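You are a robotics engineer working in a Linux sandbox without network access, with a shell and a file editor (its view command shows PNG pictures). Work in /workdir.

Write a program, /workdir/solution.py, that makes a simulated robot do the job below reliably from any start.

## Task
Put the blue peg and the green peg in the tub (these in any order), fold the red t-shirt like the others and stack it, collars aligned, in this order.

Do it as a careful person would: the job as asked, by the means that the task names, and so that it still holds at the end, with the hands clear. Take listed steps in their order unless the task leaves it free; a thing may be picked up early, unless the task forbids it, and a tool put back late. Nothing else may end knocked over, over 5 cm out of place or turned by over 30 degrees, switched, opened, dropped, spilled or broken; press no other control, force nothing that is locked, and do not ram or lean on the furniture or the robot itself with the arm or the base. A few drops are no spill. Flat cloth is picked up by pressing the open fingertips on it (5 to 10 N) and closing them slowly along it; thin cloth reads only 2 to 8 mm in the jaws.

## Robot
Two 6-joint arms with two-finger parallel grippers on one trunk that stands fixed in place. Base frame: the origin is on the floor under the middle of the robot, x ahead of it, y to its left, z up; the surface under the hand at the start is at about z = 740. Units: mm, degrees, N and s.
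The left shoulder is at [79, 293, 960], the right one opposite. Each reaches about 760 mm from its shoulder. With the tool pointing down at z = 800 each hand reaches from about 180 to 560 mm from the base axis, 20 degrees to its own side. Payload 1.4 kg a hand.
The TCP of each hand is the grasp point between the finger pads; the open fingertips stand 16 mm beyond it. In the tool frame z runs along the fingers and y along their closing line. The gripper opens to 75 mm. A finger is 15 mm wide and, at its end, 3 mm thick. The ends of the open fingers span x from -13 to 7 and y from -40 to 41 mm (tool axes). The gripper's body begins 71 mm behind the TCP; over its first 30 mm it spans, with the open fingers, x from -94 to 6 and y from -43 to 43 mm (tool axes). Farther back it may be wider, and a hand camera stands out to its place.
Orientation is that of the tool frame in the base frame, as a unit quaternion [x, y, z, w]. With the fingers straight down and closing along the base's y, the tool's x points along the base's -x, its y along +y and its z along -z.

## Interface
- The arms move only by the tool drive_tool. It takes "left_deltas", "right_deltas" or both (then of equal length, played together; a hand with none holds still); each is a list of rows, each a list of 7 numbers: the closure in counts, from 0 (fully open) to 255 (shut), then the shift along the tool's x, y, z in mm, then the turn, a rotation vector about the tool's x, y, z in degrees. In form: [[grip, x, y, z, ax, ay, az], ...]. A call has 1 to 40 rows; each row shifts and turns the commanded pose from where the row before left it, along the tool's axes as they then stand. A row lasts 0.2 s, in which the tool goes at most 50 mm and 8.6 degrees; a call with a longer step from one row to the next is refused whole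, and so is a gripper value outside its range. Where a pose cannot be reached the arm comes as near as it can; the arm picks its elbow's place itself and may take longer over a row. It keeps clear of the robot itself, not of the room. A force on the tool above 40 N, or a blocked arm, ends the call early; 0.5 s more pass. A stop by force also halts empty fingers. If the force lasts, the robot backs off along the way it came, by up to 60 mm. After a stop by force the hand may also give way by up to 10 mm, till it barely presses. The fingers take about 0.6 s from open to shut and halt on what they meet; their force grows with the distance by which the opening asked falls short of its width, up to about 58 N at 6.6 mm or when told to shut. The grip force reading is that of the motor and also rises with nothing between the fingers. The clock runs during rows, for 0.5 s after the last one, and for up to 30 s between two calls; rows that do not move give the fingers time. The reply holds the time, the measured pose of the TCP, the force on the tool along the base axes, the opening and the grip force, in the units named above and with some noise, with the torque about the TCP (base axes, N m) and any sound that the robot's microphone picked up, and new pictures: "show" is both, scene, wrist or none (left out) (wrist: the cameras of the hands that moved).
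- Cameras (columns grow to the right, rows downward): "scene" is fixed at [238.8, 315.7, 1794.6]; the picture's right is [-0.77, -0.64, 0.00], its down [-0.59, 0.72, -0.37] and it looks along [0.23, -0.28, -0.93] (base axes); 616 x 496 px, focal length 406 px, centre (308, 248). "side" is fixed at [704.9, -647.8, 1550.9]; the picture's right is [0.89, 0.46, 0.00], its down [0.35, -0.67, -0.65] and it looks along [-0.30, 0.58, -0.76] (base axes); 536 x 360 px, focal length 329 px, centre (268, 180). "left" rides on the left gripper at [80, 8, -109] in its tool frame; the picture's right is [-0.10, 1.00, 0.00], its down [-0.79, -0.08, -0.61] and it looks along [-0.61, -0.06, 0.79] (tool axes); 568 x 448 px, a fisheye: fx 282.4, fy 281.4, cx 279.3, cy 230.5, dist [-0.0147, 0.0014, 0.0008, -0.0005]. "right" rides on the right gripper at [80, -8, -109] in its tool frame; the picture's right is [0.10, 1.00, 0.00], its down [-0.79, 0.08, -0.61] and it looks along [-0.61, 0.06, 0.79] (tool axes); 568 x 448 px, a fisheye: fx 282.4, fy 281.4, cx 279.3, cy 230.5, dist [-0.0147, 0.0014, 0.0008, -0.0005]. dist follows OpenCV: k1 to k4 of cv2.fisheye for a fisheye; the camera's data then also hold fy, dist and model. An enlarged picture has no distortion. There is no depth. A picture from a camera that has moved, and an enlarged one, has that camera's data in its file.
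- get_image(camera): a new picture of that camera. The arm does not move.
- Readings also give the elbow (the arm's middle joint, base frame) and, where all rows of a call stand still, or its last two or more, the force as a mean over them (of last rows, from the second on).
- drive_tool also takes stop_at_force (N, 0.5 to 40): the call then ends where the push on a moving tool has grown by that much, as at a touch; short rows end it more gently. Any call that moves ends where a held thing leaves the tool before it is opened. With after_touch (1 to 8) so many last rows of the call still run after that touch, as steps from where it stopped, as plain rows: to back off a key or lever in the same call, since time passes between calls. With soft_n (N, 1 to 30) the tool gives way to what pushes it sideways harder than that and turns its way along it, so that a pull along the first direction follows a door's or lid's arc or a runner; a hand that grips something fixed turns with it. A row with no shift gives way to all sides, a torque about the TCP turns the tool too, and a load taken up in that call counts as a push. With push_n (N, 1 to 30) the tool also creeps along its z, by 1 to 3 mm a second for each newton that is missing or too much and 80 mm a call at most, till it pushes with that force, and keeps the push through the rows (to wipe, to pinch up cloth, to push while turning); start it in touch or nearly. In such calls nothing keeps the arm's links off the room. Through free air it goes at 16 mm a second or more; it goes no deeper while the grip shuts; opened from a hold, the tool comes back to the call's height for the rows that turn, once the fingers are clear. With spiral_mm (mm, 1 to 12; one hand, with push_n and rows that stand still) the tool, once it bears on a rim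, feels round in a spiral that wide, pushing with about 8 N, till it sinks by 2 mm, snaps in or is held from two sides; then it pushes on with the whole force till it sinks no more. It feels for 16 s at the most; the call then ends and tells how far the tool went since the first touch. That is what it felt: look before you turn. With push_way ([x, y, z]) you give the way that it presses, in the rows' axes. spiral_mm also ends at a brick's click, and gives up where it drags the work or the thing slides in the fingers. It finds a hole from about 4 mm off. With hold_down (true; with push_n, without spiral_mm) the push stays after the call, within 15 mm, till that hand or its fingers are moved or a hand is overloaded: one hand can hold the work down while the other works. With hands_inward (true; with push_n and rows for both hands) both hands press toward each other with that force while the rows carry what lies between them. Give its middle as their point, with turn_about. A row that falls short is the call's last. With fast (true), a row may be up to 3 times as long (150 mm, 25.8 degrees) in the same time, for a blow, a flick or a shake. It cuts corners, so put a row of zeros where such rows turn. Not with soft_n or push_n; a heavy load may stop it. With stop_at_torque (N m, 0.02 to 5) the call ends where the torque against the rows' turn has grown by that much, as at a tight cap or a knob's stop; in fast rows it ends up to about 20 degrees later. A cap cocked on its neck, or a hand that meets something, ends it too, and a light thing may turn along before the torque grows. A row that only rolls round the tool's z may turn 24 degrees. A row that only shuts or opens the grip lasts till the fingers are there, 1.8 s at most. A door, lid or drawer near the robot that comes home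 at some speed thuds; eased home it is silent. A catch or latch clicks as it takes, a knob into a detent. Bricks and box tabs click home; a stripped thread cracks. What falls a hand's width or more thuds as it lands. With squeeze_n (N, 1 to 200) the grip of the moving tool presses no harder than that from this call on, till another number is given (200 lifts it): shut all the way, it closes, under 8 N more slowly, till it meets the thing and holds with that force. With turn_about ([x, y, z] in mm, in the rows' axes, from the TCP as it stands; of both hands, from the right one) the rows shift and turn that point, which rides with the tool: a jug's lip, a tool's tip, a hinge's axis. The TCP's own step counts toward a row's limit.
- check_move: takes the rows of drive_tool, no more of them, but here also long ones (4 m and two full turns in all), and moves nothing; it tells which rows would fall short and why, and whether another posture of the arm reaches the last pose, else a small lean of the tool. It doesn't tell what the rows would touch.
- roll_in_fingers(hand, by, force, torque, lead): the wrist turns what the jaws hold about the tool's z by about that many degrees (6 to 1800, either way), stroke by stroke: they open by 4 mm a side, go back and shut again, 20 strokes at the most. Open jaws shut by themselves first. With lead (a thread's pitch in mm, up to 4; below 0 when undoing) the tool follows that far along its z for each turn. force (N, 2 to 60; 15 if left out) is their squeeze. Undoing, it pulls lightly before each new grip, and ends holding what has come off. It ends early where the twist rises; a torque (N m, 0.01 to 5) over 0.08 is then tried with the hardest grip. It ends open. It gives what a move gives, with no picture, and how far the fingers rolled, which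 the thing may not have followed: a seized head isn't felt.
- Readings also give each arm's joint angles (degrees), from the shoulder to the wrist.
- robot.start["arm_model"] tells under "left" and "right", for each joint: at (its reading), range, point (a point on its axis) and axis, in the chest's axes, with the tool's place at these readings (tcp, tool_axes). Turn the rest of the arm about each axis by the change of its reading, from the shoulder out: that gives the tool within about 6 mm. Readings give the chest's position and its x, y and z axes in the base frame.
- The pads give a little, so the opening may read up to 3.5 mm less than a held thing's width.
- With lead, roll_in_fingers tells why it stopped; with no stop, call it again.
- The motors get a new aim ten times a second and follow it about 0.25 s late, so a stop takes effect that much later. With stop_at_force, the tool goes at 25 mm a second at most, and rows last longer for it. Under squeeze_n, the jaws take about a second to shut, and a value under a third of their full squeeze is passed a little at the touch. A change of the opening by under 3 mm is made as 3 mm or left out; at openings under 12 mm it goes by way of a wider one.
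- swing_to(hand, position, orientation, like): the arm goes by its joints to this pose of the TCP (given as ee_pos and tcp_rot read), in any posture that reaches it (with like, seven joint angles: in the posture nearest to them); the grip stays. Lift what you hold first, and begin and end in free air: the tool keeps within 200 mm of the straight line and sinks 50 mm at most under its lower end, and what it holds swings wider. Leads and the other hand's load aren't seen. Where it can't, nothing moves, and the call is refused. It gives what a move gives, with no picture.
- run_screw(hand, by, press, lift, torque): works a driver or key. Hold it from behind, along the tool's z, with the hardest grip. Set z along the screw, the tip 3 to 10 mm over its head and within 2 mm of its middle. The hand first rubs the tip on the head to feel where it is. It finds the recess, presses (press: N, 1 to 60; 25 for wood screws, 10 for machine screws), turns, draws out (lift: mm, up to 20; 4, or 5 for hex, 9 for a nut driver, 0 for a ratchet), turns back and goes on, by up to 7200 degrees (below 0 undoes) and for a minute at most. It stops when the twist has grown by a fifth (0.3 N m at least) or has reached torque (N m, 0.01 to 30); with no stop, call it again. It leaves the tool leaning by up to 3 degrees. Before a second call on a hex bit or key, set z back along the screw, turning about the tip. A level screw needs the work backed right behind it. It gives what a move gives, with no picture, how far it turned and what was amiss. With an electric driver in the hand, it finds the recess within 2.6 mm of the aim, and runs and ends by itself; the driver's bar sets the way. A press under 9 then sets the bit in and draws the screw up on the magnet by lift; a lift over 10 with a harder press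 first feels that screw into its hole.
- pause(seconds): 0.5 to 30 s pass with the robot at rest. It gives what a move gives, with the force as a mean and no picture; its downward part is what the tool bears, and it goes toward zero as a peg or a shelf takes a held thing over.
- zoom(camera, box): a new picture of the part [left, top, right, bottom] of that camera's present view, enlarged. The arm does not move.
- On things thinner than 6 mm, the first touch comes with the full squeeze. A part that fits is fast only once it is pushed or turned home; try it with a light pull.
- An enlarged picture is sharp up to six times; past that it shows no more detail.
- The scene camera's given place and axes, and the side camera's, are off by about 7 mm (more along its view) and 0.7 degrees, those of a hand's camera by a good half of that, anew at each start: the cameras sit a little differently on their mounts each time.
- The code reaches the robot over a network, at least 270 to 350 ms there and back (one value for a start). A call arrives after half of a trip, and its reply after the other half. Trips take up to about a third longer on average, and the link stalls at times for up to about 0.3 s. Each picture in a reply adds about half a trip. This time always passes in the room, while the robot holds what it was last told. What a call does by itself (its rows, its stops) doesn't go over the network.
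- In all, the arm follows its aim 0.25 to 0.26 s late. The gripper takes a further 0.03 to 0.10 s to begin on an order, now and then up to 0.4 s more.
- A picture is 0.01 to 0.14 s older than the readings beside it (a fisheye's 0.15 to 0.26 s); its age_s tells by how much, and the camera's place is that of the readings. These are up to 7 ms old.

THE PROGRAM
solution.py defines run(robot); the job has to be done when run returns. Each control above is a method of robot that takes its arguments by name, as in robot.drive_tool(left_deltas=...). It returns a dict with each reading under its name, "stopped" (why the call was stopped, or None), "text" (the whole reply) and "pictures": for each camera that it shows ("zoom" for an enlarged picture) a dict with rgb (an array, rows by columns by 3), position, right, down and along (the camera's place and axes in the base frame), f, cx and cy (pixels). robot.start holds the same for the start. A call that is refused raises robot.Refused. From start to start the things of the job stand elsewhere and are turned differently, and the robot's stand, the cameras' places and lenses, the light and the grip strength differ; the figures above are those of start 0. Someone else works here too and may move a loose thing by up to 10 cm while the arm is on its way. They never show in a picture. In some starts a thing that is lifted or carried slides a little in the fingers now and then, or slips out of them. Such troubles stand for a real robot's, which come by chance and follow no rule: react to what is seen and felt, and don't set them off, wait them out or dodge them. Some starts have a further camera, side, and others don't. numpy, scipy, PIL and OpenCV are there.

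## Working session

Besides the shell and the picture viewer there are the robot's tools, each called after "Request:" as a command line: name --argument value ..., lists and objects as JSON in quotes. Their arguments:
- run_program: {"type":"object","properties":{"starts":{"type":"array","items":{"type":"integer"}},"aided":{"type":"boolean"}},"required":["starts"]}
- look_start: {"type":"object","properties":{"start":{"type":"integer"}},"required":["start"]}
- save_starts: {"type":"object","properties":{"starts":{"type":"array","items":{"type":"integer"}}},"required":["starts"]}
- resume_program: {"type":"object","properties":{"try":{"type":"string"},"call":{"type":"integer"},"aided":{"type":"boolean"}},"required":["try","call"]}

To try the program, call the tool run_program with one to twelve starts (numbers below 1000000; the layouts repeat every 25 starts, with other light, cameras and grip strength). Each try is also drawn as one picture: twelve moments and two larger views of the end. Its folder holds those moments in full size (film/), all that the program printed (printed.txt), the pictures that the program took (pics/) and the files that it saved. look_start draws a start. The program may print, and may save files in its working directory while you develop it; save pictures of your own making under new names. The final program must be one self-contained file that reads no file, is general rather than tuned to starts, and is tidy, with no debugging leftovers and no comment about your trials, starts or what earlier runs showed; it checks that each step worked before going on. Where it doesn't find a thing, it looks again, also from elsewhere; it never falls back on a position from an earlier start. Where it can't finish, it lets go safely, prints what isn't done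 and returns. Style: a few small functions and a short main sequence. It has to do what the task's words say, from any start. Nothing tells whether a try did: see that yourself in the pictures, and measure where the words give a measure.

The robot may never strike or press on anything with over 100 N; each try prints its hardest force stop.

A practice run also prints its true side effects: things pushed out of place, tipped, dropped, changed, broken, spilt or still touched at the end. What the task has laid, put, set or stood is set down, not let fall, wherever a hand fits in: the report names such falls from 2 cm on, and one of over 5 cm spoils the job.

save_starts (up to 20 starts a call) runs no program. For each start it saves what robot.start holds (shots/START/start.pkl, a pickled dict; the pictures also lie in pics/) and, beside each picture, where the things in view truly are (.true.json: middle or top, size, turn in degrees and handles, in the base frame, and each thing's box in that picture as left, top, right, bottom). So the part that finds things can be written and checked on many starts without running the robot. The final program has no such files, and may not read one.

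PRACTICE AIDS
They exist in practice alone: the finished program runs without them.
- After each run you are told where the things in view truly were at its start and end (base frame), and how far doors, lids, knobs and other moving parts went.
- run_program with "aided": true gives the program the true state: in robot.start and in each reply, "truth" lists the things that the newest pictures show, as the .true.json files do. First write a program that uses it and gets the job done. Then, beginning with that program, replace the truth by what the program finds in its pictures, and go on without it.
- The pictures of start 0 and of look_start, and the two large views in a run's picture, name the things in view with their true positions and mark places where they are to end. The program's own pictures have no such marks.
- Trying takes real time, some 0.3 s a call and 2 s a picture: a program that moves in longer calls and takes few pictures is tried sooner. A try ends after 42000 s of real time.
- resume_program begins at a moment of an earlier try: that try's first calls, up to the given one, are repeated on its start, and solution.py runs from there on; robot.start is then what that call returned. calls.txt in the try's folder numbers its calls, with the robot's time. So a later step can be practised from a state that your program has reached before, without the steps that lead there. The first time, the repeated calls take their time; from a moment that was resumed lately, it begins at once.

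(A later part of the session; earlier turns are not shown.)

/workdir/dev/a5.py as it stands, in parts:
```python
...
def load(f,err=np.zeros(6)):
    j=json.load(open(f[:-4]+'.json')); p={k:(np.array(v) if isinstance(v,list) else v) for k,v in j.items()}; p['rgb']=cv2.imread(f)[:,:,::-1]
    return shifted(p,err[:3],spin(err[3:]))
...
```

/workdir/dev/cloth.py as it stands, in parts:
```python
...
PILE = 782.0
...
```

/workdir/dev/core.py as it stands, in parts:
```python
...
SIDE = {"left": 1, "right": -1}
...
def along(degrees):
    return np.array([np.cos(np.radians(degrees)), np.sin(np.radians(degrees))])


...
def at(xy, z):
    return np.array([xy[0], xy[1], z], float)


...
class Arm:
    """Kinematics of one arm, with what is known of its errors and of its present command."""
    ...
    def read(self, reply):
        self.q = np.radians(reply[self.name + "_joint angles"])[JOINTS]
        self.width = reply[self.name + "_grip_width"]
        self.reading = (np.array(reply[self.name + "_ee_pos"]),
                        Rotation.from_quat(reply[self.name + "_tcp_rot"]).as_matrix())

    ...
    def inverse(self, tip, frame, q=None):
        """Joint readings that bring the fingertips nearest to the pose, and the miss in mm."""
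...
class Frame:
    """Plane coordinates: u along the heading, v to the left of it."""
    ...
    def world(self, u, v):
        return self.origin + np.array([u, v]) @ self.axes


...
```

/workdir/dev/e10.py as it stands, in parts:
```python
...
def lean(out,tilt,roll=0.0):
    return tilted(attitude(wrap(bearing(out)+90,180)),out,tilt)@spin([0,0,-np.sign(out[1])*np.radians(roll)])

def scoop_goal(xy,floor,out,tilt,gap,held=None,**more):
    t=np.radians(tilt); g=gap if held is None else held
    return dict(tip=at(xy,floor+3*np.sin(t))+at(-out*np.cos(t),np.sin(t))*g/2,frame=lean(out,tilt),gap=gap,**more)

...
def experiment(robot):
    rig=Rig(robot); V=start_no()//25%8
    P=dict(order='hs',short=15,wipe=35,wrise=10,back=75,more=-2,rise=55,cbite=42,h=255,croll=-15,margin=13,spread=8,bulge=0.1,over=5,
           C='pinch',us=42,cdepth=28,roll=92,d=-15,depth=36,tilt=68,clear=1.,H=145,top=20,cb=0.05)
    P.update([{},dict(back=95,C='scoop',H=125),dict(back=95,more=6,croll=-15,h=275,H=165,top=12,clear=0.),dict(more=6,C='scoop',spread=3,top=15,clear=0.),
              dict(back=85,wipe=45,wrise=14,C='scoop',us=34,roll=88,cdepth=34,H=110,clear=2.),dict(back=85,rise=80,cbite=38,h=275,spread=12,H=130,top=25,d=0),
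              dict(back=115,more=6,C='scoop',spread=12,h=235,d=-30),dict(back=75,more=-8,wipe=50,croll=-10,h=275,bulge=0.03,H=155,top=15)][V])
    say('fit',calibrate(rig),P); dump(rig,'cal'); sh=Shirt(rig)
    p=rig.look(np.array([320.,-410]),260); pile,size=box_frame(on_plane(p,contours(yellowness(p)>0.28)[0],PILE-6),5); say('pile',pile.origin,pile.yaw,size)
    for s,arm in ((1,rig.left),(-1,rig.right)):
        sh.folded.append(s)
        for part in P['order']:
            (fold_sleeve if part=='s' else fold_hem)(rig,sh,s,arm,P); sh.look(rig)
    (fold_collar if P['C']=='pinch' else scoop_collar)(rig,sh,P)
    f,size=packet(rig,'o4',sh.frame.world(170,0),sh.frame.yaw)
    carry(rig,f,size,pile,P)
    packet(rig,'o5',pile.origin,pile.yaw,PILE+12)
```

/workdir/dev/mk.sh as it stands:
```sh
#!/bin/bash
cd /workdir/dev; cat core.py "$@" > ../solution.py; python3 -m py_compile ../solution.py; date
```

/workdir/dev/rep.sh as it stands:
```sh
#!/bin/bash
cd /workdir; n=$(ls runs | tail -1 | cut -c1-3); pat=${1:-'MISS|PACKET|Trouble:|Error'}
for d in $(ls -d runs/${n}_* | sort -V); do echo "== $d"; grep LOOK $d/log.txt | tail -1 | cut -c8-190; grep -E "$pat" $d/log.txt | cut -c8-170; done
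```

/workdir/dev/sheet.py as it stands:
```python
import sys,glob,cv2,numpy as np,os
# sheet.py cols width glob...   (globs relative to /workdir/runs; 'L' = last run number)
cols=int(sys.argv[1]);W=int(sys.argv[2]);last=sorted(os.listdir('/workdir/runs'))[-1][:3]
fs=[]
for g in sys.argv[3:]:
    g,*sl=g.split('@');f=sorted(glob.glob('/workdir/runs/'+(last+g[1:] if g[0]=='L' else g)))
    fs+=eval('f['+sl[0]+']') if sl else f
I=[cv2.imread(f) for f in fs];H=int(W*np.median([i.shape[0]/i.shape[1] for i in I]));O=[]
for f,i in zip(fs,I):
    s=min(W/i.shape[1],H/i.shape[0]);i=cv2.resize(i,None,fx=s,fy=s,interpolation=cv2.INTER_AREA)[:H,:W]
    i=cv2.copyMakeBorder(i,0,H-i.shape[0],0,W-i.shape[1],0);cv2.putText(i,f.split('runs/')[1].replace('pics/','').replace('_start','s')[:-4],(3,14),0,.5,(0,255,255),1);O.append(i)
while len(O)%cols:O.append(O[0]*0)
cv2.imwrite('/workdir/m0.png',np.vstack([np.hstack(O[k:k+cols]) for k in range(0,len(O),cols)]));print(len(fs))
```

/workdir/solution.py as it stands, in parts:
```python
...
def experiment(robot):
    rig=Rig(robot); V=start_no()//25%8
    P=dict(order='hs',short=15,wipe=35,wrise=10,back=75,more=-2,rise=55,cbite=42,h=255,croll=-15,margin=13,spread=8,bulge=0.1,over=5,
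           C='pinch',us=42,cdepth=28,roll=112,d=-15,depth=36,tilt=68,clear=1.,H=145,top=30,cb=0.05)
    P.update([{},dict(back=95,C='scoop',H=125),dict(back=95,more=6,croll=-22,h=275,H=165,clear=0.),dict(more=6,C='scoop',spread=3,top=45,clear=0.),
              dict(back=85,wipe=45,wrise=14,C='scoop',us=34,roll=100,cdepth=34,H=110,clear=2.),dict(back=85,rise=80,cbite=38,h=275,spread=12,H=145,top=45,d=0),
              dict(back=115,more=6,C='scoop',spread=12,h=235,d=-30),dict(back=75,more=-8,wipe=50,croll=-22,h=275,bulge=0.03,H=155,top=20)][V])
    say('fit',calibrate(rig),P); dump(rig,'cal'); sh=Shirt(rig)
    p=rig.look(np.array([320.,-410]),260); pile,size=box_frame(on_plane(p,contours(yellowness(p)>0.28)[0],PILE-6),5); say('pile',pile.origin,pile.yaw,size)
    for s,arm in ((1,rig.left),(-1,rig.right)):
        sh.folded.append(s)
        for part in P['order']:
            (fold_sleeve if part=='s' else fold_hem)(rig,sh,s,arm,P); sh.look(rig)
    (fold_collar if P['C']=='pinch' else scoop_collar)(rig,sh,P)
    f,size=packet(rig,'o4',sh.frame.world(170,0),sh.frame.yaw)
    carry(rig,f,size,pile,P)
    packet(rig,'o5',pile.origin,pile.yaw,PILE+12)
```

```bash
cd /workdir/dev && python3 - <<'E'
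s=open('e10.py').read()
s=s.replace("roll=112,d=-15","roll=92,d=-15").replace("roll=100,cdepth=34","roll=88,cdepth=34")
s=s.replace("H=145,top=30,cb","H=145,top=20,cb").replace("spread=3,top=45,clear=0.","spread=3,top=15,clear=0.").replace("H=145,top=45,d=0","H=130,top=25,d=0")
s=s.replace("more=6,croll=-22,h=275,H=165","more=6,croll=-15,h=275,H=165,top=12").replace("wipe=50,croll=-22,h=275,bulge=0.03,H=155,top=20","wipe=50,croll=-10,h=275,bulge=0.03,H=155,top=15")
open('e10.py','w').write(s)
E
cat kin.py | head -30; cat > t1.py <<'E'
import pickle,sys
exec(open('core.py').read()); exec(open('dbg.py').read()); exec(open('cloth.py').read()); exec(open('e10.py').read())
st=pickle.load(open('/workdir/shots/8/start.pkl','rb'))
R=Arm('right',st);L=Arm('left',st)
pile=Frame([291,-449],12);n1=-pile.axes[1]
for H in (110,130,145,165):
  for top in (12,15,20,25,30):
    g=scoop_goal(pile.world(-15,-95+36)-n1*153,PILE+H*0.85,n1,top,0.,10)
    g2=scoop_goal(pile.world(-15,-95+36)-n1*153*(1-np.cos(1.28)),PILE+H*0.97,n1,top,0.,10)
    print(H,top,[round(R.inverse(x['tip'],x['frame'])[1],1) for x in (g,g2)],end=' | ')
  print()
for a in (L,R):
  for x in (470,500,520):
    print(a.name,x,[round(a.inverse(at([x,70*SIDE[a.name]],770),lean(along(3+90*SIDE[a.name]),45,r))[1],1) for r in (80,88,92,100)])
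E
python3 t1.py
```

```text
import numpy as np
from scipy.spatial.transform import Rotation as Rot
J=[0,1,3,4,5,6]
class Model:
    def __init__(s,m,chest):
        s.at=np.radians(np.array(m['at'])[J]); s.rng=np.radians(np.array(m['range'])[J])
        s.pt=np.array(m['point'])[J]+chest; s.ax=np.array(m['axis'])[J]; s.ax/=np.linalg.norm(s.ax,axis=1)[:,None]
        s.tcp=np.array(m['tcp'])+chest; s.R0=Rot.from_matrix(np.array(m['tool_axes']).T).as_matrix()
    def fk(s,q):
        R=np.eye(3);t=np.zeros(3);P=[];A=[]
        for p,a,d in zip(s.pt,s.ax,q-s.at):
            P.append(R@p+t);A.append(R@a)
            K=np.array([[0,-a[2],a[1]],[a[2],0,-a[0]],[-a[1],a[0],0]])
            r=np.eye(3)+np.sin(d)*K+(1-np.cos(d))*K@K
            t=t+R@(p-r@p);R=R@r
        return R@s.tcp+t,R@s.R0,np.array(P),np.array(A)
    def ik(s,p,R,q0=None,it=60):
        q=(s.at if q0 is None else q0).copy()
        for i in range(it):
            x,r,P,A=s.fk(q)
            e=np.r_[p-x,200*Rot.from_matrix(R@r.T).as_rotvec()]
            if np.abs(e).max()<0.05:break
            Jm=np.vstack([np.cross(A,x-P).T,200*A.T])
            dq=np.linalg.solve(Jm.T@Jm+100*np.eye(6),Jm.T@e)
            dq*=min(1,0.4/np.abs(dq).max())
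            q=np.clip(q+dq,s.rng[:,0],s.rng[:,1])
        return q,np.linalg.norm(e)
DOWN=np.diag([-1.,1,-1])
def orient(yaw,tilt=0,tdir=0):
    # yaw: turn about vertical; the fingers lean by tilt towards heading tdir
110 12 [np.float64(0.0), np.float64(0.0)] | 110 15 [np.float64(0.0), np.float64(0.0)] | 110 20 [np.float64(0.0), np.float64(0.0)] | 110 25 [np.float64(0.0), np.float64(0.0)] | 110 30 [np.float64(0.0), np.float64(0.1)] | 
130 12 [np.float64(0.0), np.float64(0.0)] | 130 15 [np.float64(0.0), np.float64(0.0)] | 130 20 [np.float64(0.0), np.float64(0.0)] | 130 25 [np.float64(0.0), np.float64(0.0)] | 130 30 [np.float64(0.0), np.float64(0.1)] | 
145 12 [np.float64(0.1), np.float64(0.0)] | 145 15 [np.float64(0.0), np.float64(0.0)] | 145 20 [np.float64(0.0), np.float64(0.0)] | 145 25 [np.float64(0.0), np.float64(0.0)] | 145 30 [np.float64(0.0), np.float64(0.1)] | 
165 12 [np.float64(0.1), np.float64(0.0)] | 165 15 [np.float64(0.0), np.float64(0.0)] | 165 20 [np.float64(0.0), np.float64(0.0)] | 165 25 [np.float64(0.0), np.float64(0.0)] | 165 30 [np.float64(0.0), np.float64(10.6)] | 
left 470 [np.float64(0.0), np.float64(0.0), np.float64(0.0), np.float64(1.4)]
left 500 [np.float64(0.0), np.float64(0.0), np.float64(0.0), np.float64(0.1)]
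left 520 [np.float64(0.0), np.float64(0.0), np.float64(0.0), np.float64(0.1)]
right 470 [np.float64(0.0), np.float64(0.0), np.float64(0.0), np.float64(0.0)]
right 500 [np.float64(0.0), np.float64(0.0), np.float64(0.0), np.float64(0.0)]
right 520 [np.float64(0.0), np.float64(0.0), np.float64(0.0), np.float64(0.0)]
```

```bash
cd /workdir/dev && ./mk.sh dbg.py cloth.py e10.py
```

```text
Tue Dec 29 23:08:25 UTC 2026
```

Request:
run_program --starts '[8,33,58,83,108,133,158,183]'

```text
start 8: the program ran to its end; ended at 210 s after 93 calls; force stops 0; side effects: none; picture: runs/012_start8/film.png
truly, at the start (base frame, mm): blue peg middle [493.0, 428.0, 747.0], turned 6.0 degrees; peg tub top [552.0, -446.0, 744.0], turned -110.0 degrees; green peg middle [461.0, 305.0, 747.0], turned -68.0 degrees; red t-shirt middle [426.0, -4.0, 742.0], its own corners (two of the hem, then the upper outer ends) [[647.0, 176.0, 742.0], [667.0, -156.0, 742.0], [327.0, -263.0, 743.0], [296.0, 240.0, 743.0]], the middle of its top edge [223.0, -17.0, 742.0], 100% lying open; black key stem middle [320.0, 795.0, 764.0], turned -90.0 degrees; brass contact rail middle [385.0, 777.0, 755.0], turned -90.0 degrees; black key stem middle [320.0, 830.0, 764.0], turned -90.0 degrees; black key stem middle [320.0, 865.0, 764.0], turned -90.0 degrees; black key stem middle [320.0, 900.0, 764.0], turned -90.0 degrees; folded yellow t-shirt middle [291.0, -449.0, 771.0], turned -78.0 degrees; folded blue t-shirt middle [305.0, -448.0, 750.0], turned -80.0 degrees
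truly, at the end (base frame, mm): blue peg middle [493.0, 428.0, 747.0], turned 6.0 degrees; peg tub top [552.0, -446.0, 744.0], turned -110.0 degrees; green peg middle [461.0, 305.0, 747.0], turned -68.0 degrees; red t-shirt middle [274.0, -431.0, 790.0], its own corners (two of the hem, then the upper outer ends) [[319.0, -283.0, 748.0], [363.0, -415.0, 803.0], [279.0, -460.0, 790.0], [300.0, -328.0, 741.0]], the middle of its top edge [363.0, -428.0, 806.0], 32% lying open; white test lead middle [262.0, -664.0, 743.0]; folded yellow t-shirt middle [292.0, -450.0, 771.0], turned -77.0 degrees; red test lead middle [262.0, -766.0, 743.0]; folded blue t-shirt middle [305.0, -448.0, 750.0], turned -80.0 degrees; white test plug middle [380.0, -640.0, 746.0], turned -90.0 degrees; white test plug middle [380.0, -688.0, 746.0], turned -90.0 degrees; red test plug middle [380.0, -742.0, 746.0], turned -90.0 degrees; red test plug middle [380.0, -790.0, 746.0], turned -90.0 degrees; brown test plug middle [381.0, -844.0, 746.0], turned -90.0 degrees

start 33: the program ran to its end; ended at 218 s after 93 calls; force stops 0; side effects: none; picture: runs/012_start33/film.png
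truly, at the start (base frame, mm): blue peg middle [493.0, 428.0, 747.0], turned 6.0 degrees; peg tub top [552.0, -446.0, 744.0], turned -110.0 degrees; green peg middle [461.0, 305.0, 747.0], turned -68.0 degrees; red t-shirt middle [426.0, -4.0, 742.0], its own corners (two of the hem, then the upper outer ends) [[647.0, 176.0, 742.0], [667.0, -156.0, 742.0], [327.0, -263.0, 743.0], [296.0, 240.0, 743.0]], the middle of its top edge [223.0, -17.0, 742.0], 100% lying open; black key stem middle [320.0, 795.0, 764.0], turned -90.0 degrees; folded yellow t-shirt middle [291.0, -449.0, 771.0], turned -78.0 degrees; brass contact rail middle [385.0, 777.0, 755.0], turned -90.0 degrees; folded blue t-shirt middle [305.0, -448.0, 750.0], turned -80.0 degrees; black key stem middle [320.0, 830.0, 764.0], turned -90.0 degrees
truly, at the end (base frame, mm): blue peg middle [493.0, 428.0, 747.0], turned 6.0 degrees; peg tub top [552.0, -446.0, 744.0], turned -110.0 degrees; green peg middle [461.0, 305.0, 747.0], turned -68.0 degrees; red t-shirt middle [274.0, -405.0, 781.0], its own corners (two of the hem, then the upper outer ends) [[336.0, -317.0, 759.0], [356.0, -359.0, 783.0], [315.0, -449.0, 794.0], [283.0, -328.0, 754.0]], the middle of its top edge [377.0, -407.0, 783.0], 34% lying open; white test lead middle [262.0, -664.0, 743.0]; red test lead middle [262.0, -766.0, 743.0]; folded yellow t-shirt middle [291.0, -449.0, 771.0], turned -78.0 degrees; folded blue t-shirt middle [305.0, -448.0, 750.0], turned -80.0 degrees; white test plug middle [380.0, -640.0, 746.0], turned -90.0 degrees; white test plug middle [380.0, -688.0, 746.0], turned -90.0 degrees; red test plug middle [380.0, -742.0, 746.0], turned -90.0 degrees; red test plug middle [380.0, -790.0, 746.0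], turned -90.0 degrees; brown test plug middle [381.0, -844.0, 746.0], turned -90.0 degrees

start 58: the program ran to its end; ended at 214 s after 93 calls; force stops 0; side effects: none; picture: runs/012_start58/film.png
truly, at the start (base frame, mm): blue peg middle [493.0, 428.0, 747.0], turned 6.0 degrees; peg tub top [552.0, -446.0, 744.0], turned -110.0 degrees; green peg middle [461.0, 305.0, 747.0], turned -68.0 degrees; red t-shirt middle [426.0, -4.0, 742.0], its own corners (two of the hem, then the upper outer ends) [[647.0, 176.0, 742.0], [667.0, -156.0, 742.0], [327.0, -263.0, 743.0], [296.0, 240.0, 743.0]], the middle of its top edge [223.0, -17.0, 742.0], 100% lying open; black key stem middle [320.0, 795.0, 764.0], turned -90.0 degrees; brass contact rail middle [385.0, 777.0, 755.0], turned -90.0 degrees; black key stem middle [320.0, 830.0, 764.0], turned -90.0 degrees; black key stem middle [320.0, 865.0, 764.0], turned -90.0 degrees
truly, at the end (base frame, mm): blue peg middle [493.0, 428.0, 747.0], turned 6.0 degrees; peg tub top [552.0, -446.0, 744.0], turned -110.0 degrees; green peg middle [461.0, 305.0, 747.0], turned -68.0 degrees; red t-shirt middle [276.0, -421.0, 789.0], its own corners (two of the hem, then the upper outer ends) [[312.0, -278.0, 742.0], [332.0, -501.0, 783.0], [328.0, -500.0, 790.0], [240.0, -294.0, 741.0]], the middle of its top edge [362.0, -428.0, 783.0], 28% lying open; white test lead middle [262.0, -664.0, 743.0]; red test lead middle [262.0, -766.0, 743.0]; folded yellow t-shirt middle [291.0, -451.0, 771.0], turned -78.0 degrees; folded blue t-shirt middle [305.0, -450.0, 750.0], turned -80.0 degrees; black key stem middle [320.0, 795.0, 764.0], turned -90.0 degrees; white test plug middle [380.0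, -640.0, 746.0], turned -90.0 degrees; white test plug middle [380.0, -688.0, 746.0], turned -90.0 degrees; black key stem middle [320.0, 830.0, 764.0], turned -90.0 degrees; red test plug middle [380.0, -742.0, 746.0], turned -90.0 degrees; brass contact rail middle [385.0, 777.0, 755.0], turned -90.0 degrees; red test plug middle [380.0, -790.0, 746.0], turned -90.0 degrees; brown test plug middle [381.0, -844.0, 746.0], turned -90.0 degrees

start 83: the program ran to its end; ended at 177 s after 77 calls; force stops 0; side effects: red tee is still touched; picture: runs/012_start83/film.png
truly, at the start (base frame, mm): blue peg middle [493.0, 428.0, 747.0], turned 6.0 degrees; peg tub top [552.0, -446.0, 744.0], turned -110.0 degrees; green peg middle [461.0, 305.0, 747.0], turned -68.0 degrees; red t-shirt middle [426.0, -4.0, 742.0], its own corners (two of the hem, then the upper outer ends) [[647.0, 176.0, 742.0], [667.0, -156.0, 742.0], [327.0, -263.0, 743.0], [296.0, 240.0, 743.0]], the middle of its top edge [223.0, -17.0, 742.0], 100% lying open; black key stem middle [320.0, 795.0, 764.0], turned -90.0 degrees; brass contact rail middle [385.0, 777.0, 755.0], turned -90.0 degrees; black key stem middle [320.0, 830.0, 764.0], turned -90.0 degrees; black key stem middle [320.0, 865.0, 764.0], turned -90.0 degrees; black key stem middle [320.0, 900.0, 764.0], turned -90.0 degrees
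truly, at the end (base frame, mm): blue peg middle [493.0, 428.0, 747.0], turned 6.0 degrees; peg tub top [552.0, -446.0, 744.0], turned -110.0 degrees; green peg middle [461.0, 305.0, 747.0], turned -68.0 degrees; red t-shirt middle [329.0, -1.0, 855.0], its own corners (two of the hem, then the upper outer ends) [[440.0, 170.0, 742.0], [427.0, -54.0, 764.0], [348.0, -54.0, 894.0], [335.0, 87.0, 890.0]], the middle of its top edge [234.0, -32.0, 983.0], 34% lying open; folded yellow t-shirt middle [291.0, -449.0, 771.0], turned -78.0 degrees; folded blue t-shirt middle [305.0, -448.0, 750.0], turned -80.0 degrees

start 108: the program ran to its end; ended at 219 s after 93 calls; force stops 0; side effects: none; picture: runs/012_start108/film.png
truly, at the start (base frame, mm): blue peg middle [493.0, 428.0, 747.0], turned 6.0 degrees; peg tub top [552.0, -446.0, 744.0], turned -110.0 degrees; green peg middle [461.0, 305.0, 747.0], turned -68.0 degrees; red t-shirt middle [426.0, -4.0, 742.0], its own corners (two of the hem, then the upper outer ends) [[647.0, 176.0, 742.0], [667.0, -156.0, 742.0], [327.0, -263.0, 743.0], [296.0, 240.0, 743.0]], the middle of its top edge [223.0, -17.0, 742.0], 100% lying open; folded yellow t-shirt middle [291.0, -449.0, 771.0], turned -78.0 degrees; black key stem middle [320.0, 795.0, 764.0], turned -90.0 degrees; folded blue t-shirt middle [305.0, -448.0, 750.0], turned -80.0 degrees; brass contact rail middle [385.0, 777.0, 755.0], turned -90.0 degrees; black key stem middle [320.0, 830.0, 764.0], turned -90.0 degrees
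truly, at the end (base frame, mm): blue peg middle [493.0, 428.0, 747.0], turned 6.0 degrees; peg tub top [552.0, -446.0, 744.0], turned -110.0 degrees; green peg middle [461.0, 305.0, 747.0], turned -68.0 degrees; red t-shirt middle [276.0, -443.0, 788.0], its own corners (two of the hem, then the upper outer ends) [[332.0, -354.0, 796.0], [341.0, -514.0, 798.0], [297.0, -458.0, 786.0], [301.0, -334.0, 742.0]], the middle of its top edge [384.0, -422.0, 784.0], 36% lying open; white test lead middle [262.0, -664.0, 743.0]; folded yellow t-shirt middle [291.0, -449.0, 771.0], turned -78.0 degrees; red test lead middle [262.0, -766.0, 743.0]; folded blue t-shirt middle [305.0, -448.0, 750.0], turned -80.0 degrees; white test plug middle [380.0, -640.0, 746.0], turned -90.0 degrees; white test plug middle [380.0, -688.0, 746.0], turned -90.0 degrees; red test plug middle [380.0, -742.0, 746.0], turned -90.0 degrees; red test plug middle [380.0, -790.0, 746.0], turned -90.0 degrees; brown test plug middle [381.0, -844.0, 746.0], turned -90.0 degrees

start 133: the program ran to its end; ended at 206 s after 93 calls; force stops 0; side effects: none; picture: runs/012_start133/film.png
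truly, at the start (base frame, mm): blue peg middle [493.0, 428.0, 747.0], turned 6.0 degrees; peg tub top [552.0, -446.0, 744.0], turned -110.0 degrees; green peg middle [461.0, 305.0, 747.0], turned -68.0 degrees; red t-shirt middle [426.0, -4.0, 742.0], its own corners (two of the hem, then the upper outer ends) [[647.0, 176.0, 742.0], [667.0, -156.0, 742.0], [327.0, -263.0, 743.0], [296.0, 240.0, 743.0]], the middle of its top edge [223.0, -17.0, 742.0], 100% lying open; folded yellow t-shirt middle [291.0, -449.0, 771.0], turned -78.0 degrees; black key stem middle [320.0, 795.0, 764.0], turned -90.0 degrees; folded blue t-shirt middle [305.0, -448.0, 750.0], turned -80.0 degrees; brass contact rail middle [385.0, 777.0, 755.0], turned -90.0 degrees; black key stem middle [320.0, 830.0, 764.0], turned -90.0 degrees
truly, at the end (base frame, mm): blue peg middle [493.0, 428.0, 747.0], turned 6.0 degrees; peg tub top [552.0, -446.0, 744.0], turned -110.0 degrees; green peg middle [461.0, 305.0, 747.0], turned -68.0 degrees; red t-shirt middle [278.0, -391.0, 782.0], its own corners (two of the hem, then the upper outer ends) [[330.0, -269.0, 749.0], [365.0, -339.0, 766.0], [301.0, -408.0, 809.0], [206.0, -290.0, 741.0]], the middle of its top edge [370.0, -414.0, 783.0], 34% lying open; white test lead middle [262.0, -664.0, 743.0]; folded yellow t-shirt middle [291.0, -449.0, 771.0], turned -78.0 degrees; red test lead middle [262.0, -766.0, 743.0]; folded blue t-shirt middle [305.0, -448.0, 750.0], turned -80.0 degrees; white test plug middle [380.0, -640.0, 746.0], turned -90.0 degrees; white test plug middle [380.0, -688.0, 746.0], turned -90.0 degrees; red test plug middle [380.0, -742.0, 746.0], turned -90.0 degrees; red test plug middle [380.0, -790.0, 746.0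], turned -90.0 degrees; brown test plug middle [381.0, -844.0, 746.0], turned -90.0 degrees

start 158: the program ran to its end; ended at 76 s after 33 calls; force stops 0; side effects: none; picture: runs/012_start158/film.png
truly, at the start (base frame, mm): blue peg middle [493.0, 428.0, 747.0], turned 6.0 degrees; peg tub top [552.0, -446.0, 744.0], turned -110.0 degrees; green peg middle [461.0, 305.0, 747.0], turned -68.0 degrees; red t-shirt middle [426.0, -4.0, 742.0], its own corners (two of the hem, then the upper outer ends) [[647.0, 176.0, 742.0], [667.0, -156.0, 742.0], [327.0, -263.0, 743.0], [296.0, 240.0, 743.0]], the middle of its top edge [223.0, -17.0, 742.0], 100% lying open; black key stem middle [320.0, 795.0, 764.0], turned -90.0 degrees; brass contact rail middle [385.0, 777.0, 755.0], turned -90.0 degrees; black key stem middle [320.0, 830.0, 764.0], turned -90.0 degrees; black key stem middle [320.0, 865.0, 764.0], turned -90.0 degrees; black key stem middle [320.0, 900.0, 764.0], turned -90.0 degrees; folded yellow t-shirt middle [291.0, -449.0, 771.0], turned -78.0 degrees
truly, at the end (base frame, mm): blue peg middle [493.0, 428.0, 747.0], turned 6.0 degrees; peg tub top [552.0, -446.0, 744.0], turned -110.0 degrees; green peg middle [461.0, 305.0, 747.0], turned -68.0 degrees; red t-shirt middle [426.0, 1.0, 742.0], its own corners (two of the hem, then the upper outer ends) [[641.0, 186.0, 742.0], [668.0, -146.0, 742.0], [334.0, -259.0, 742.0], [295.0, 241.0, 741.0]], the middle of its top edge [225.0, -15.0, 742.0], 100% lying open; white test lead middle [262.0, -664.0, 743.0]; folded yellow t-shirt middle [291.0, -449.0, 771.0], turned -78.0 degrees; red test lead middle [262.0, -766.0, 743.0]; folded blue t-shirt middle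 [305.0, -448.0, 750.0], turned -80.0 degrees; white test plug middle [380.0, -640.0, 746.0], turned -90.0 degrees; white test plug middle [380.0, -688.0, 746.0], turned -90.0 degrees; red test plug middle [380.0, -742.0, 746.0], turned -90.0 degrees; red test plug middle [380.0, -790.0, 746.0], turned -90.0 degrees

start 183: the program ran to its end; ended at 214 s after 93 calls; force stops 0; side effects: none; picture: runs/012_start183/film.png
truly, at the start (base frame, mm): blue peg middle [493.0, 428.0, 747.0], turned 6.0 degrees; peg tub top [552.0, -446.0, 744.0], turned -110.0 degrees; green peg middle [461.0, 305.0, 747.0], turned -68.0 degrees; red t-shirt middle [426.0, -4.0, 742.0], its own corners (two of the hem, then the upper outer ends) [[647.0, 176.0, 742.0], [667.0, -156.0, 742.0], [327.0, -263.0, 743.0], [296.0, 240.0, 743.0]], the middle of its top edge [223.0, -17.0, 742.0], 100% lying open; black key stem middle [320.0, 795.0, 764.0], turned -90.0 degrees; brass contact rail middle [385.0, 777.0, 755.0], turned -90.0 degrees; folded yellow t-shirt middle [291.0, -449.0, 771.0], turned -78.0 degrees; folded blue t-shirt middle [305.0, -448.0, 750.0], turned -80.0 degrees; black key stem middle [320.0, 830.0, 764.0], turned -90.0 degrees
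truly, at the end (base frame, mm): blue peg middle [493.0, 428.0, 747.0], turned 6.0 degrees; peg tub top [552.0, -446.0, 744.0], turned -110.0 degrees; green peg middle [461.0, 305.0, 747.0], turned -68.0 degrees; red t-shirt middle [280.0, -429.0, 792.0], its own corners (two of the hem, then the upper outer ends) [[312.0, -392.0, 787.0], [350.0, -499.0, 795.0], [325.0, -523.0, 796.0], [279.0, -251.0, 745.0]], the middle of its top edge [354.0, -432.0, 784.0], 32% lying open; white test lead middle [262.0, -664.0, 743.0]; folded yellow t-shirt middle [291.0, -449.0, 771.0], turned -78.0 degrees; red test lead middle [262.0, -766.0, 743.0]; folded blue t-shirt middle [305.0, -448.0, 750.0], turned -80.0 degrees; white test plug middle [380.0, -640.0, 746.0], turned -90.0 degrees; white test plug middle [380.0, -688.0, 746.0], turned -90.0 degrees; red test plug middle [380.0, -742.0, 746.0], turned -90.0 degrees; red test plug middle [380.0, -790.0, 746.0], turned -90.0 degrees; brown test plug middle [381.0, -844.0, 746.0], turned -90.0 degrees
```

```bash
cd /workdir/dev && ./rep.sh && python3 sheet.py 6 320 'L_start8/o[345].png' 'L_start33/o[345].png' 'L_start58/o[345].png' 'L_start108/o[345].png' 'L_start133/o[345].png' 'L_start183/o[345].png'
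```

```text
== runs/012_start8
 LOOK [237.1  -8.5] 3.6 [103  97  90  89  81  75  73  69] [93 85 81 89 89 86 81 79]
 PACKET [417.8  12.2] -3.6 [208.5 208. ] fill 0.83
 PACKET [ 273.5 -411.4] 12.4 [204.3 303.9] fill 0.76
== runs/012_start33
 LOOK [219.6   2.9] 1.3 [83 94 87 83 74 65 66 63] [ 88 107  91  95  91  87  92  83]
 PACKET [415.4   8.7] -5.3 [229.1 251.9] fill 0.85
 PACKET [ 293.2 -396.4] 37.2 [237.3 317.7] fill 0.74
== runs/012_start58
 LOOK [233.6  -7.7] 3.5 [93 86 88 91 83 76 82 67] [101  97  86  91  90  90 108  98]
 PACKET [372.4  -6.5] 1.1 [213.4 202.6] fill 0.87
 PACKET [ 269.3 -402.9] 12.8 [197.3 252.7] fill 0.82
== runs/012_start83
 LOOK [228.4 -24. ] 7.1 [ 95  95  88  86  89 109 139  92] [ 98 100  98  95  88  78  76  73]
 MISSED
 MISSED
th>.Trouble: the left hand cannot reach [432.  75. 770.]
== runs/012_start108
 LOOK [234.6 -14.2] 4.1 [96 88 87 86 80 75 70 66] [95 88 89 87 82 77 80 77]
 PACKET [417.3   7.6] -0.5 [225.  220.8] fill 0.88
 PACKET [ 278.3 -414.7] 21.1 [233.3 276.8] fill 0.8
== runs/012_start133
 LOOK [227.1 -11.6] 1.6 [95 94 89 86 80 75 72 68] [104 101  93  85  78  73  94  74]
 PACKET [368.7 -10.6] -1.9 [210.5 210.8] fill 0.85
 PACKET [ 274.4 -373.2] 9.9 [213.7 341.5] fill 0.7
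== runs/012_start158
 MISSED
 MISSED
 MISSED
th>.Trouble: the left hand cannot reach [526. 115. 764.]
== runs/012_start183
 LOOK [232.  -7.] 2.6 [96 91 88 86 82 77 76 76] [101  97  94  91  86  84  82  79]
 PACKET [376.4  -4.6] 4.5 [211.5 198. ] fill 0.85
 PACKET [ 272.4 -389.7] 12.6 [192.6 312.5] fill 0.78
18
```

View /workdir/m0.png

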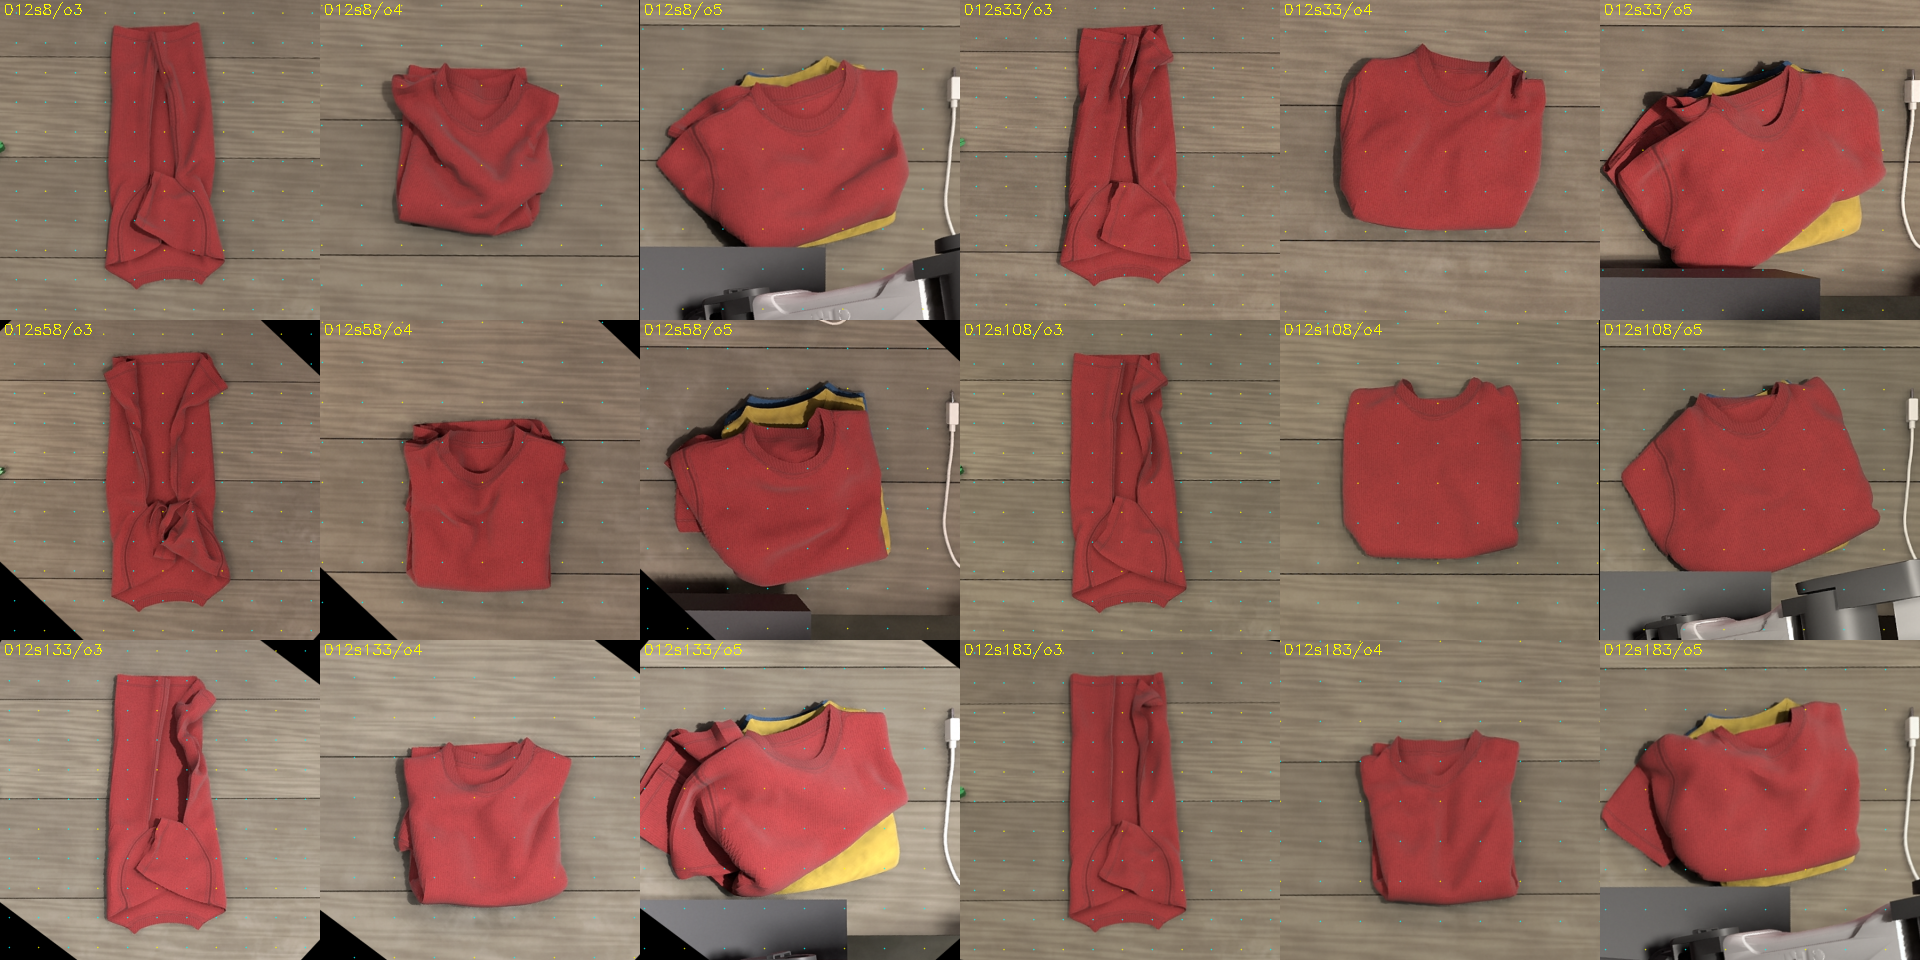

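```bash
cd /workdir/dev && ls ../runs/012_start108/pics | tail -22; sed -n '/def carry/,/^def experiment/p' e9.py; tail -12 e9.py; python3 sheet.py 5 384 'L_start108/pics/*zoom.png@-6:-1' 'L_start133/pics/*zoom.png@-6:-1' 'L_start183/pics/*zoom.png@-6:-1'
```

```text
105_right.json
105_right.png
106_right.json
106_right.png
108_right.json
108_right.png
109_zoom.json
109_zoom.png
110_right.json
110_right.png
111_zoom.json
111_zoom.png
112_zoom.json
112_zoom.png
113_right.json
113_right.png
115_zoom.json
115_zoom.png
119_zoom.json
119_zoom.png
120_zoom.json
120_zoom.png
def carry(rig,f,size,pile,P):
    a,b=rig.right,rig.left; d=P['d']; depth=P['depth']; tilt=P['tilt']; n0=-f.axes[1]; n1=-pile.axes[1]; E=f.world(d,-size[1]/2); gap=50.
    if P['pin']:
        xy=f.world(d,P['pin']); approach(rig,b,xy)
        rig.move({b:[dict(tip=at(xy,820),frame=attitude(f.yaw-60,25),gap=0.),dict(tip=at(xy,TABLE+14),step=12),dict(press=2.,rows=2)]},tag='pin')
    approach(rig,a,E+n0*100); G=lambda s,z,gap=gap,**m: scoop_goal(E-n0*s,z,n0,tilt,gap,**m)
    rig.move({a:[G(-18,TABLE+70),G(-18,TABLE+20),G(-18,TABLE,step=8),G(-18,TABLE,press=5.,rows=2)]},tag='feel',show='wrist')
    fl=TABLE+np.clip(a.pose()[0][2]-a.goal['tip'][2],-8,8)
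    rig.move({a:[G(depth,fl,press=2.5,step=8),dict(rows=1)]},tag='slide',show='wrist')
    rig.move({a:[G(depth,fl,0.,held=10,press=0.,rows=6),dict(rows=3)]},tag='shut',show='wrist',squeeze_n=P['sq']); side_view(rig,f.origin,200)
    if P['pin']:
        rig.move({b:[dict(tip=b.goal['tip']+UP*50,press=0.,step=15)]}); retreat(rig,b)
    start=E-n0*depth; end=pile.world(d,-size[1]/2+depth); H=P['H']
    B=[start,start+n0*60,end-n1*130,end]; K=[scoop_goal(start+n0*8,fl+30,n0,tilt,0.,10,step=12)]
    for t in np.linspace(0,1,13)[1:]:
        xy=(1-t)**3*B[0]+3*t*(1-t)**2*B[1]+3*t*t*(1-t)*B[2]+t**3*B[3]; n=unit(n0*(1-t)+n1*t)
        K.append(scoop_goal(xy,np.interp(t,[0,.2,.7,1],[775,PILE+H,PILE+H,PILE+26]),n,np.interp(t,[0.1,0.7],[tilt,33]),0.,10,step=20))
    rig.move({a:K[:5]},tag='drag'); rig.look(pile.origin+[50,200],330)
    rig.move({a:K[5:10]},tag='drag'); rig.look(pile.origin+[0,100],250); side_view(rig,pile.origin+[0,100],250)
    rig.move({a:K[10:]},tag='drag',show='wrist'); rig.look(pile.origin,200)
    rig.move({a:[scoop_goal(end,PILE+12,n1,33,0.,10,step=8),scoop_goal(end,PILE+10,n1,33,36.,rows=3),dict(rows=2),scoop_goal(end+n1*(depth+15),PILE+12,n1,25,36.,step=10),dict(tip=at(end+n1*(depth+10),860))]},tag='release',squeeze_n=200)
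    retreat(rig,a)

def experiment(robot):
    P.update([{},dict(back=75,bulge=0.25,tilt=45),dict(wrise=10,more=-10,cwipe=35,pin=0,tilt=60),dict(wipe=20,more=-8,spread=9,bulge=0.25,cwipe=35,H=40),
              dict(back=75,wrise=10,more=-8,croll=-15,spread=9,pin=0,tilt=65,H=90),dict(back=65,more=-22,h=205,margin=18,croll=-15,cwipe=35,bulge=0.2,d=-40,pin=20)][V])
    say('fit',calibrate(rig),P); dump(rig,'cal'); sh=Shirt(rig)
    p=rig.look(np.array([320.,-410]),260); pile,size=box_frame(on_plane(p,contours(yellowness(p)>0.28)[0],PILE-6),5); say('pile',pile.origin,pile.yaw,size)
    for s,arm in ((1,rig.left),(-1,rig.right)):
        sh.folded.append(s)
        for part in P['order']:
            (fold_sleeve if part=='s' else fold_hem)(rig,sh,s,arm,P); sh.look(rig)
    fold_collar(rig,sh,P)
    f,size=packet(rig,'o4',sh.frame.world(170,0),sh.frame.yaw)
    carry(rig,f,size,pile,P)
    packet(rig,'o5',pile.origin,pile.yaw,PILE+12)
15
```

View /workdir/m0.png

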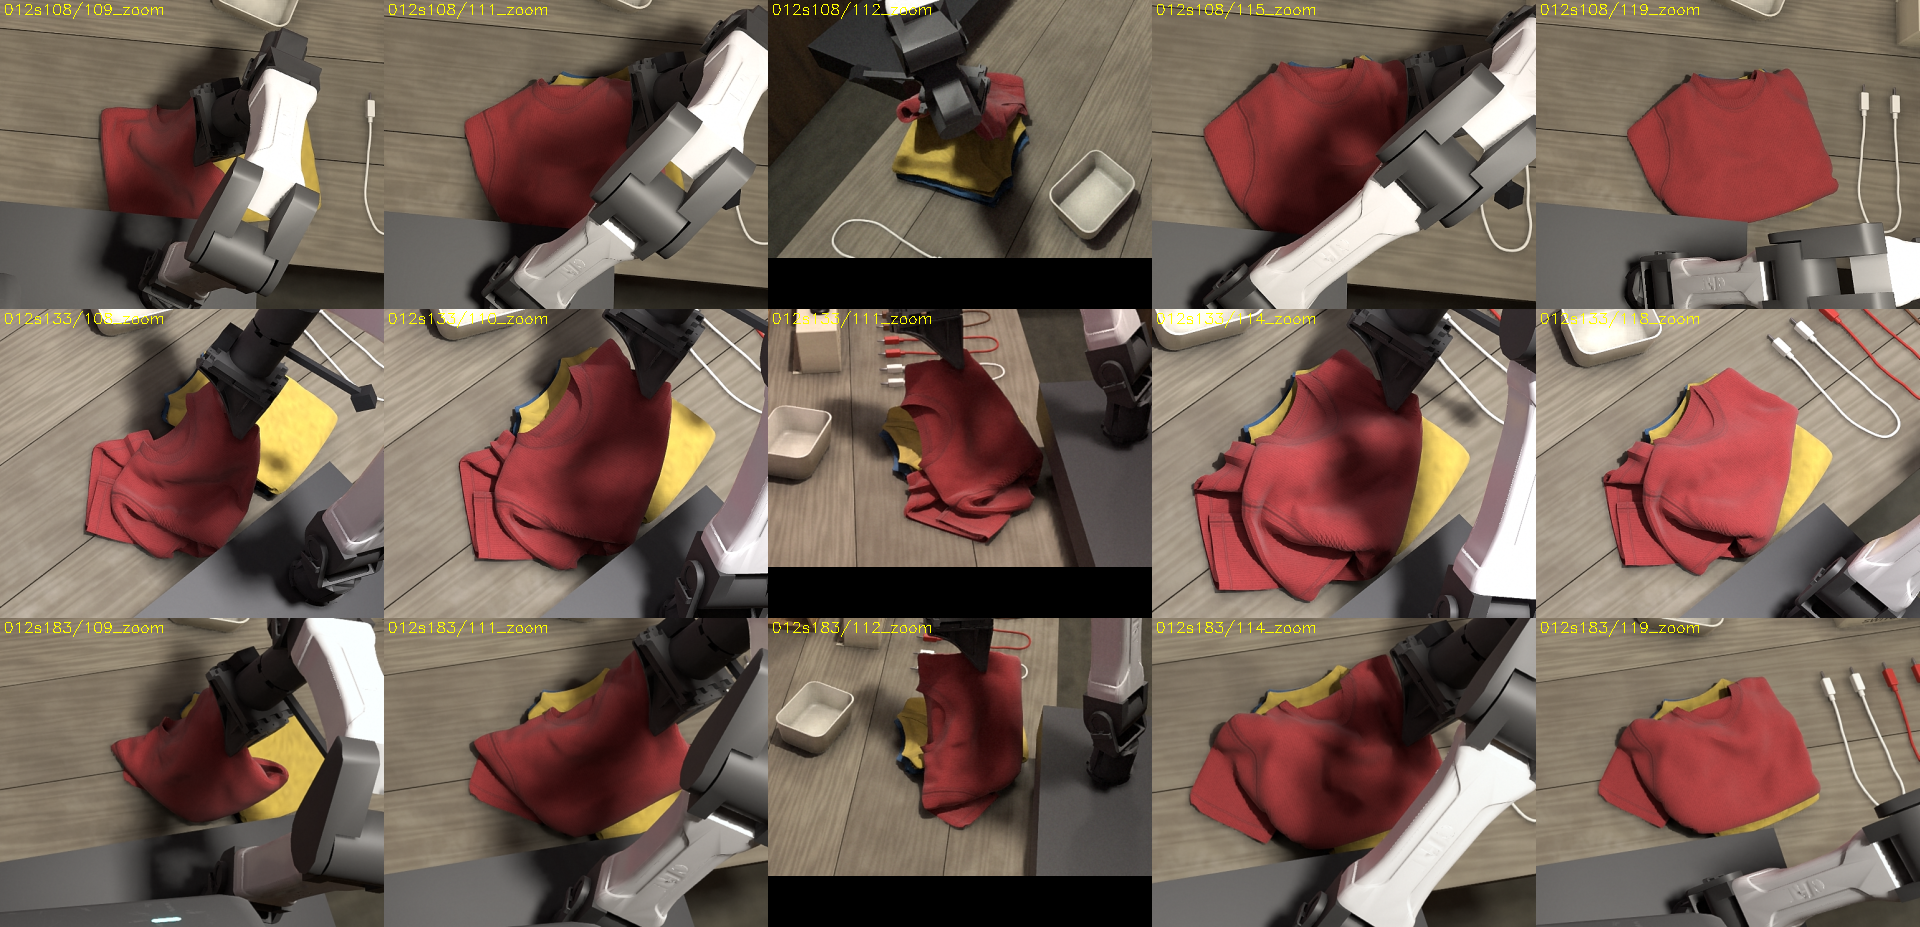

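```bash
cd /workdir/dev && grep -l check_move *.py; grep -h -A12 "def check" e*.py | head -40; cat > t1.py <<'E'
import pickle,sys,json,glob
exec(open('core.py').read()); exec(open('dbg.py').read()); exec(open('cloth.py').read()); exec(open('e10.py').read())
st=pickle.load(open('/workdir/shots/8/start.pkl','rb'))
R=Arm('right',st);L=Arm('left',st)
print(np.degrees(L.limits).T, L.base, R.base)
piles={}
for n in range(13):
    for f in glob.glob(f'/workdir/shots/{n}/pics/*.true.json'):
        j=json.load(open(f)); T=j if isinstance(j,list) else j.get('things',j)
        for t in T:
            if 'folded' in t['name'] and t.get('middle',[0,0,0])[2]>760: piles[n]=t
for n,t in piles.items(): print(n,t['name'],t['middle'],t.get('turn',t))
E
python3 t1.py
```

```text
e1.py
e7.py
[[-148.  -88.    2.  -88.    2. -118.]
 [ 173.  118.  175.   88.  178.  118.]] [ 60.1 300.1] [  60.1 -299.9]
```

```bash
cd /workdir/dev && cat e7.py | head -40; ls ../shots/3/pics; head -c 1500 ../shots/3/pics/*scene.true.json
```

```text
def probe(rig,routes):
    d={}
    for arm,poses in routes.items():
        p,R=arm.command; rows=[]
        for tip,fr in poses:
            q,miss=arm.inverse(tip,fr)
            if miss>2: return 'IK'
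            tcp,ax=arm.chain(q)[:2]
            rows.append([0,*(R.T@(tcp-p)).tolist(),*np.degrees(turn_between(R,ax)).tolist()]); p,R=tcp,ax
        d[arm.name+'_deltas']=rows
    return rig.robot.check_move(**d)['text']

def experiment(robot):
    import re
    rig=Rig(robot); rig.park(rig.left); a=rig.right
    for y,z in ((-75,742),(-400,785),(-490,785)):
        say('--',y,z)
        for yaw,pitch,roll in ((0,0,0),(0,20,0),(0,-20,0),(45,0,0),(45,20,0),(60,35,0),(90,0,0),(90,25,0),(90,25,-10),(90,25,-20),(90,25,20),(-90,0,0),(-90,-20,0),(-90,0,20),(-45,0,0),(-50,0,30)):
            fr=attitude(yaw,pitch,-roll)
            xs=[x for x in range(330,129,-10)]
            while xs and a.inverse(np.array([xs[-1],y,z]),fr)[1]>2: xs.pop()
            if not xs or xs[0]!=330: continue
            t=probe(rig,{a:[(np.array([330,y,z+60]),fr)]+[(np.array([x,y,z]),fr) for x in xs]})
            m=re.search(r'row (\d+): ([^;]*)',t)
            say((yaw,pitch,roll),(xs[0]-10*(int(m[1])-3),m[2][-18:]) if m else ('ok',xs[-1],t[:20]))
000_left.json
000_left.png
000_left.true.json
000_right.json
000_right.png
000_right.true.json
000_scene.json
000_scene.png
000_scene.true.json
000_side.json
000_side.png
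000_side.true.json
{"time_s": 0.0, "things": [{"name": "blue peg", "centre": [470.0, 269.0, 747.0], "size": [82.0, 23.0, 15.0], "yaw": -137.0, "tilt": 0, "foot_top_z": [740.0, 755.0], "box": [224, 141, 242, 179]}, {"name": "peg tub", "top": [647.0, -342.0, 744.0], "size": [114.0, 84.0], "yaw": -73.0}, {"name": "green peg", "centre": [444.0, 348.0, 747.0], "size": [82.0, 23.0, 15.0], "yaw": 159.0, "tilt": 0, "foot_top_z": [740.0, 755.0], "box": [183, 130, 222, 147]}, {"name": "red t-shirt", "centre": [440.0, -22.0, 742.0], "corners": [[661.0, 158.0, 742.0], [309.0, 222.0, 743.0], [341.0, -281.0, 743.0], [681.0, -174.0, 742.0]], "top_z": 748.0, "own_corners": [[661.0, 158.0, 742.0], [681.0, -174.0, 742.0], [341.0, -281.0, 743.0], [309.0, 222.0, 743.0]], "lies_open": 1.0, "neck": [238.0, -35.0, 742.0], "box": [179, 154, 439, 417]}, {"name": "black key stem", "centre": [370.0, 795.0, 764.0], "size": [10.0, 10.0, 40.0], "yaw": -90.0, "tilt": 0, "foot_top_z": [744.0, 784.0], "box": [66, 4, 77, 17]}, {"name": "brass contact rail", "centre": [435.0, 777.0, 755.0], "size": [88.0, 4.0, 23.0], "yaw": -90.0, "tilt": 0, "foot_top_z": [744.0, 767.0], "box": [96, 0, 112, 22]}, {"name": "folded yellow t-shirt", "centre": [355.0, -392.0, 771.0], "size": [189.0, 229.0, 21.0], "yaw": -70.0, "tilt": 0, "foot_top_z": [761.0, 782.0], "box": [307, 393, 448, 496]}, {"name": "black key stem", "centre": [370.0, 830.0, 764.0], "size": [10.0, 10.0, 40.0], "yaw": -90.0, "tilt": 0, "foot_top_z": [744.0, 784.0], "box": [61, 
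```

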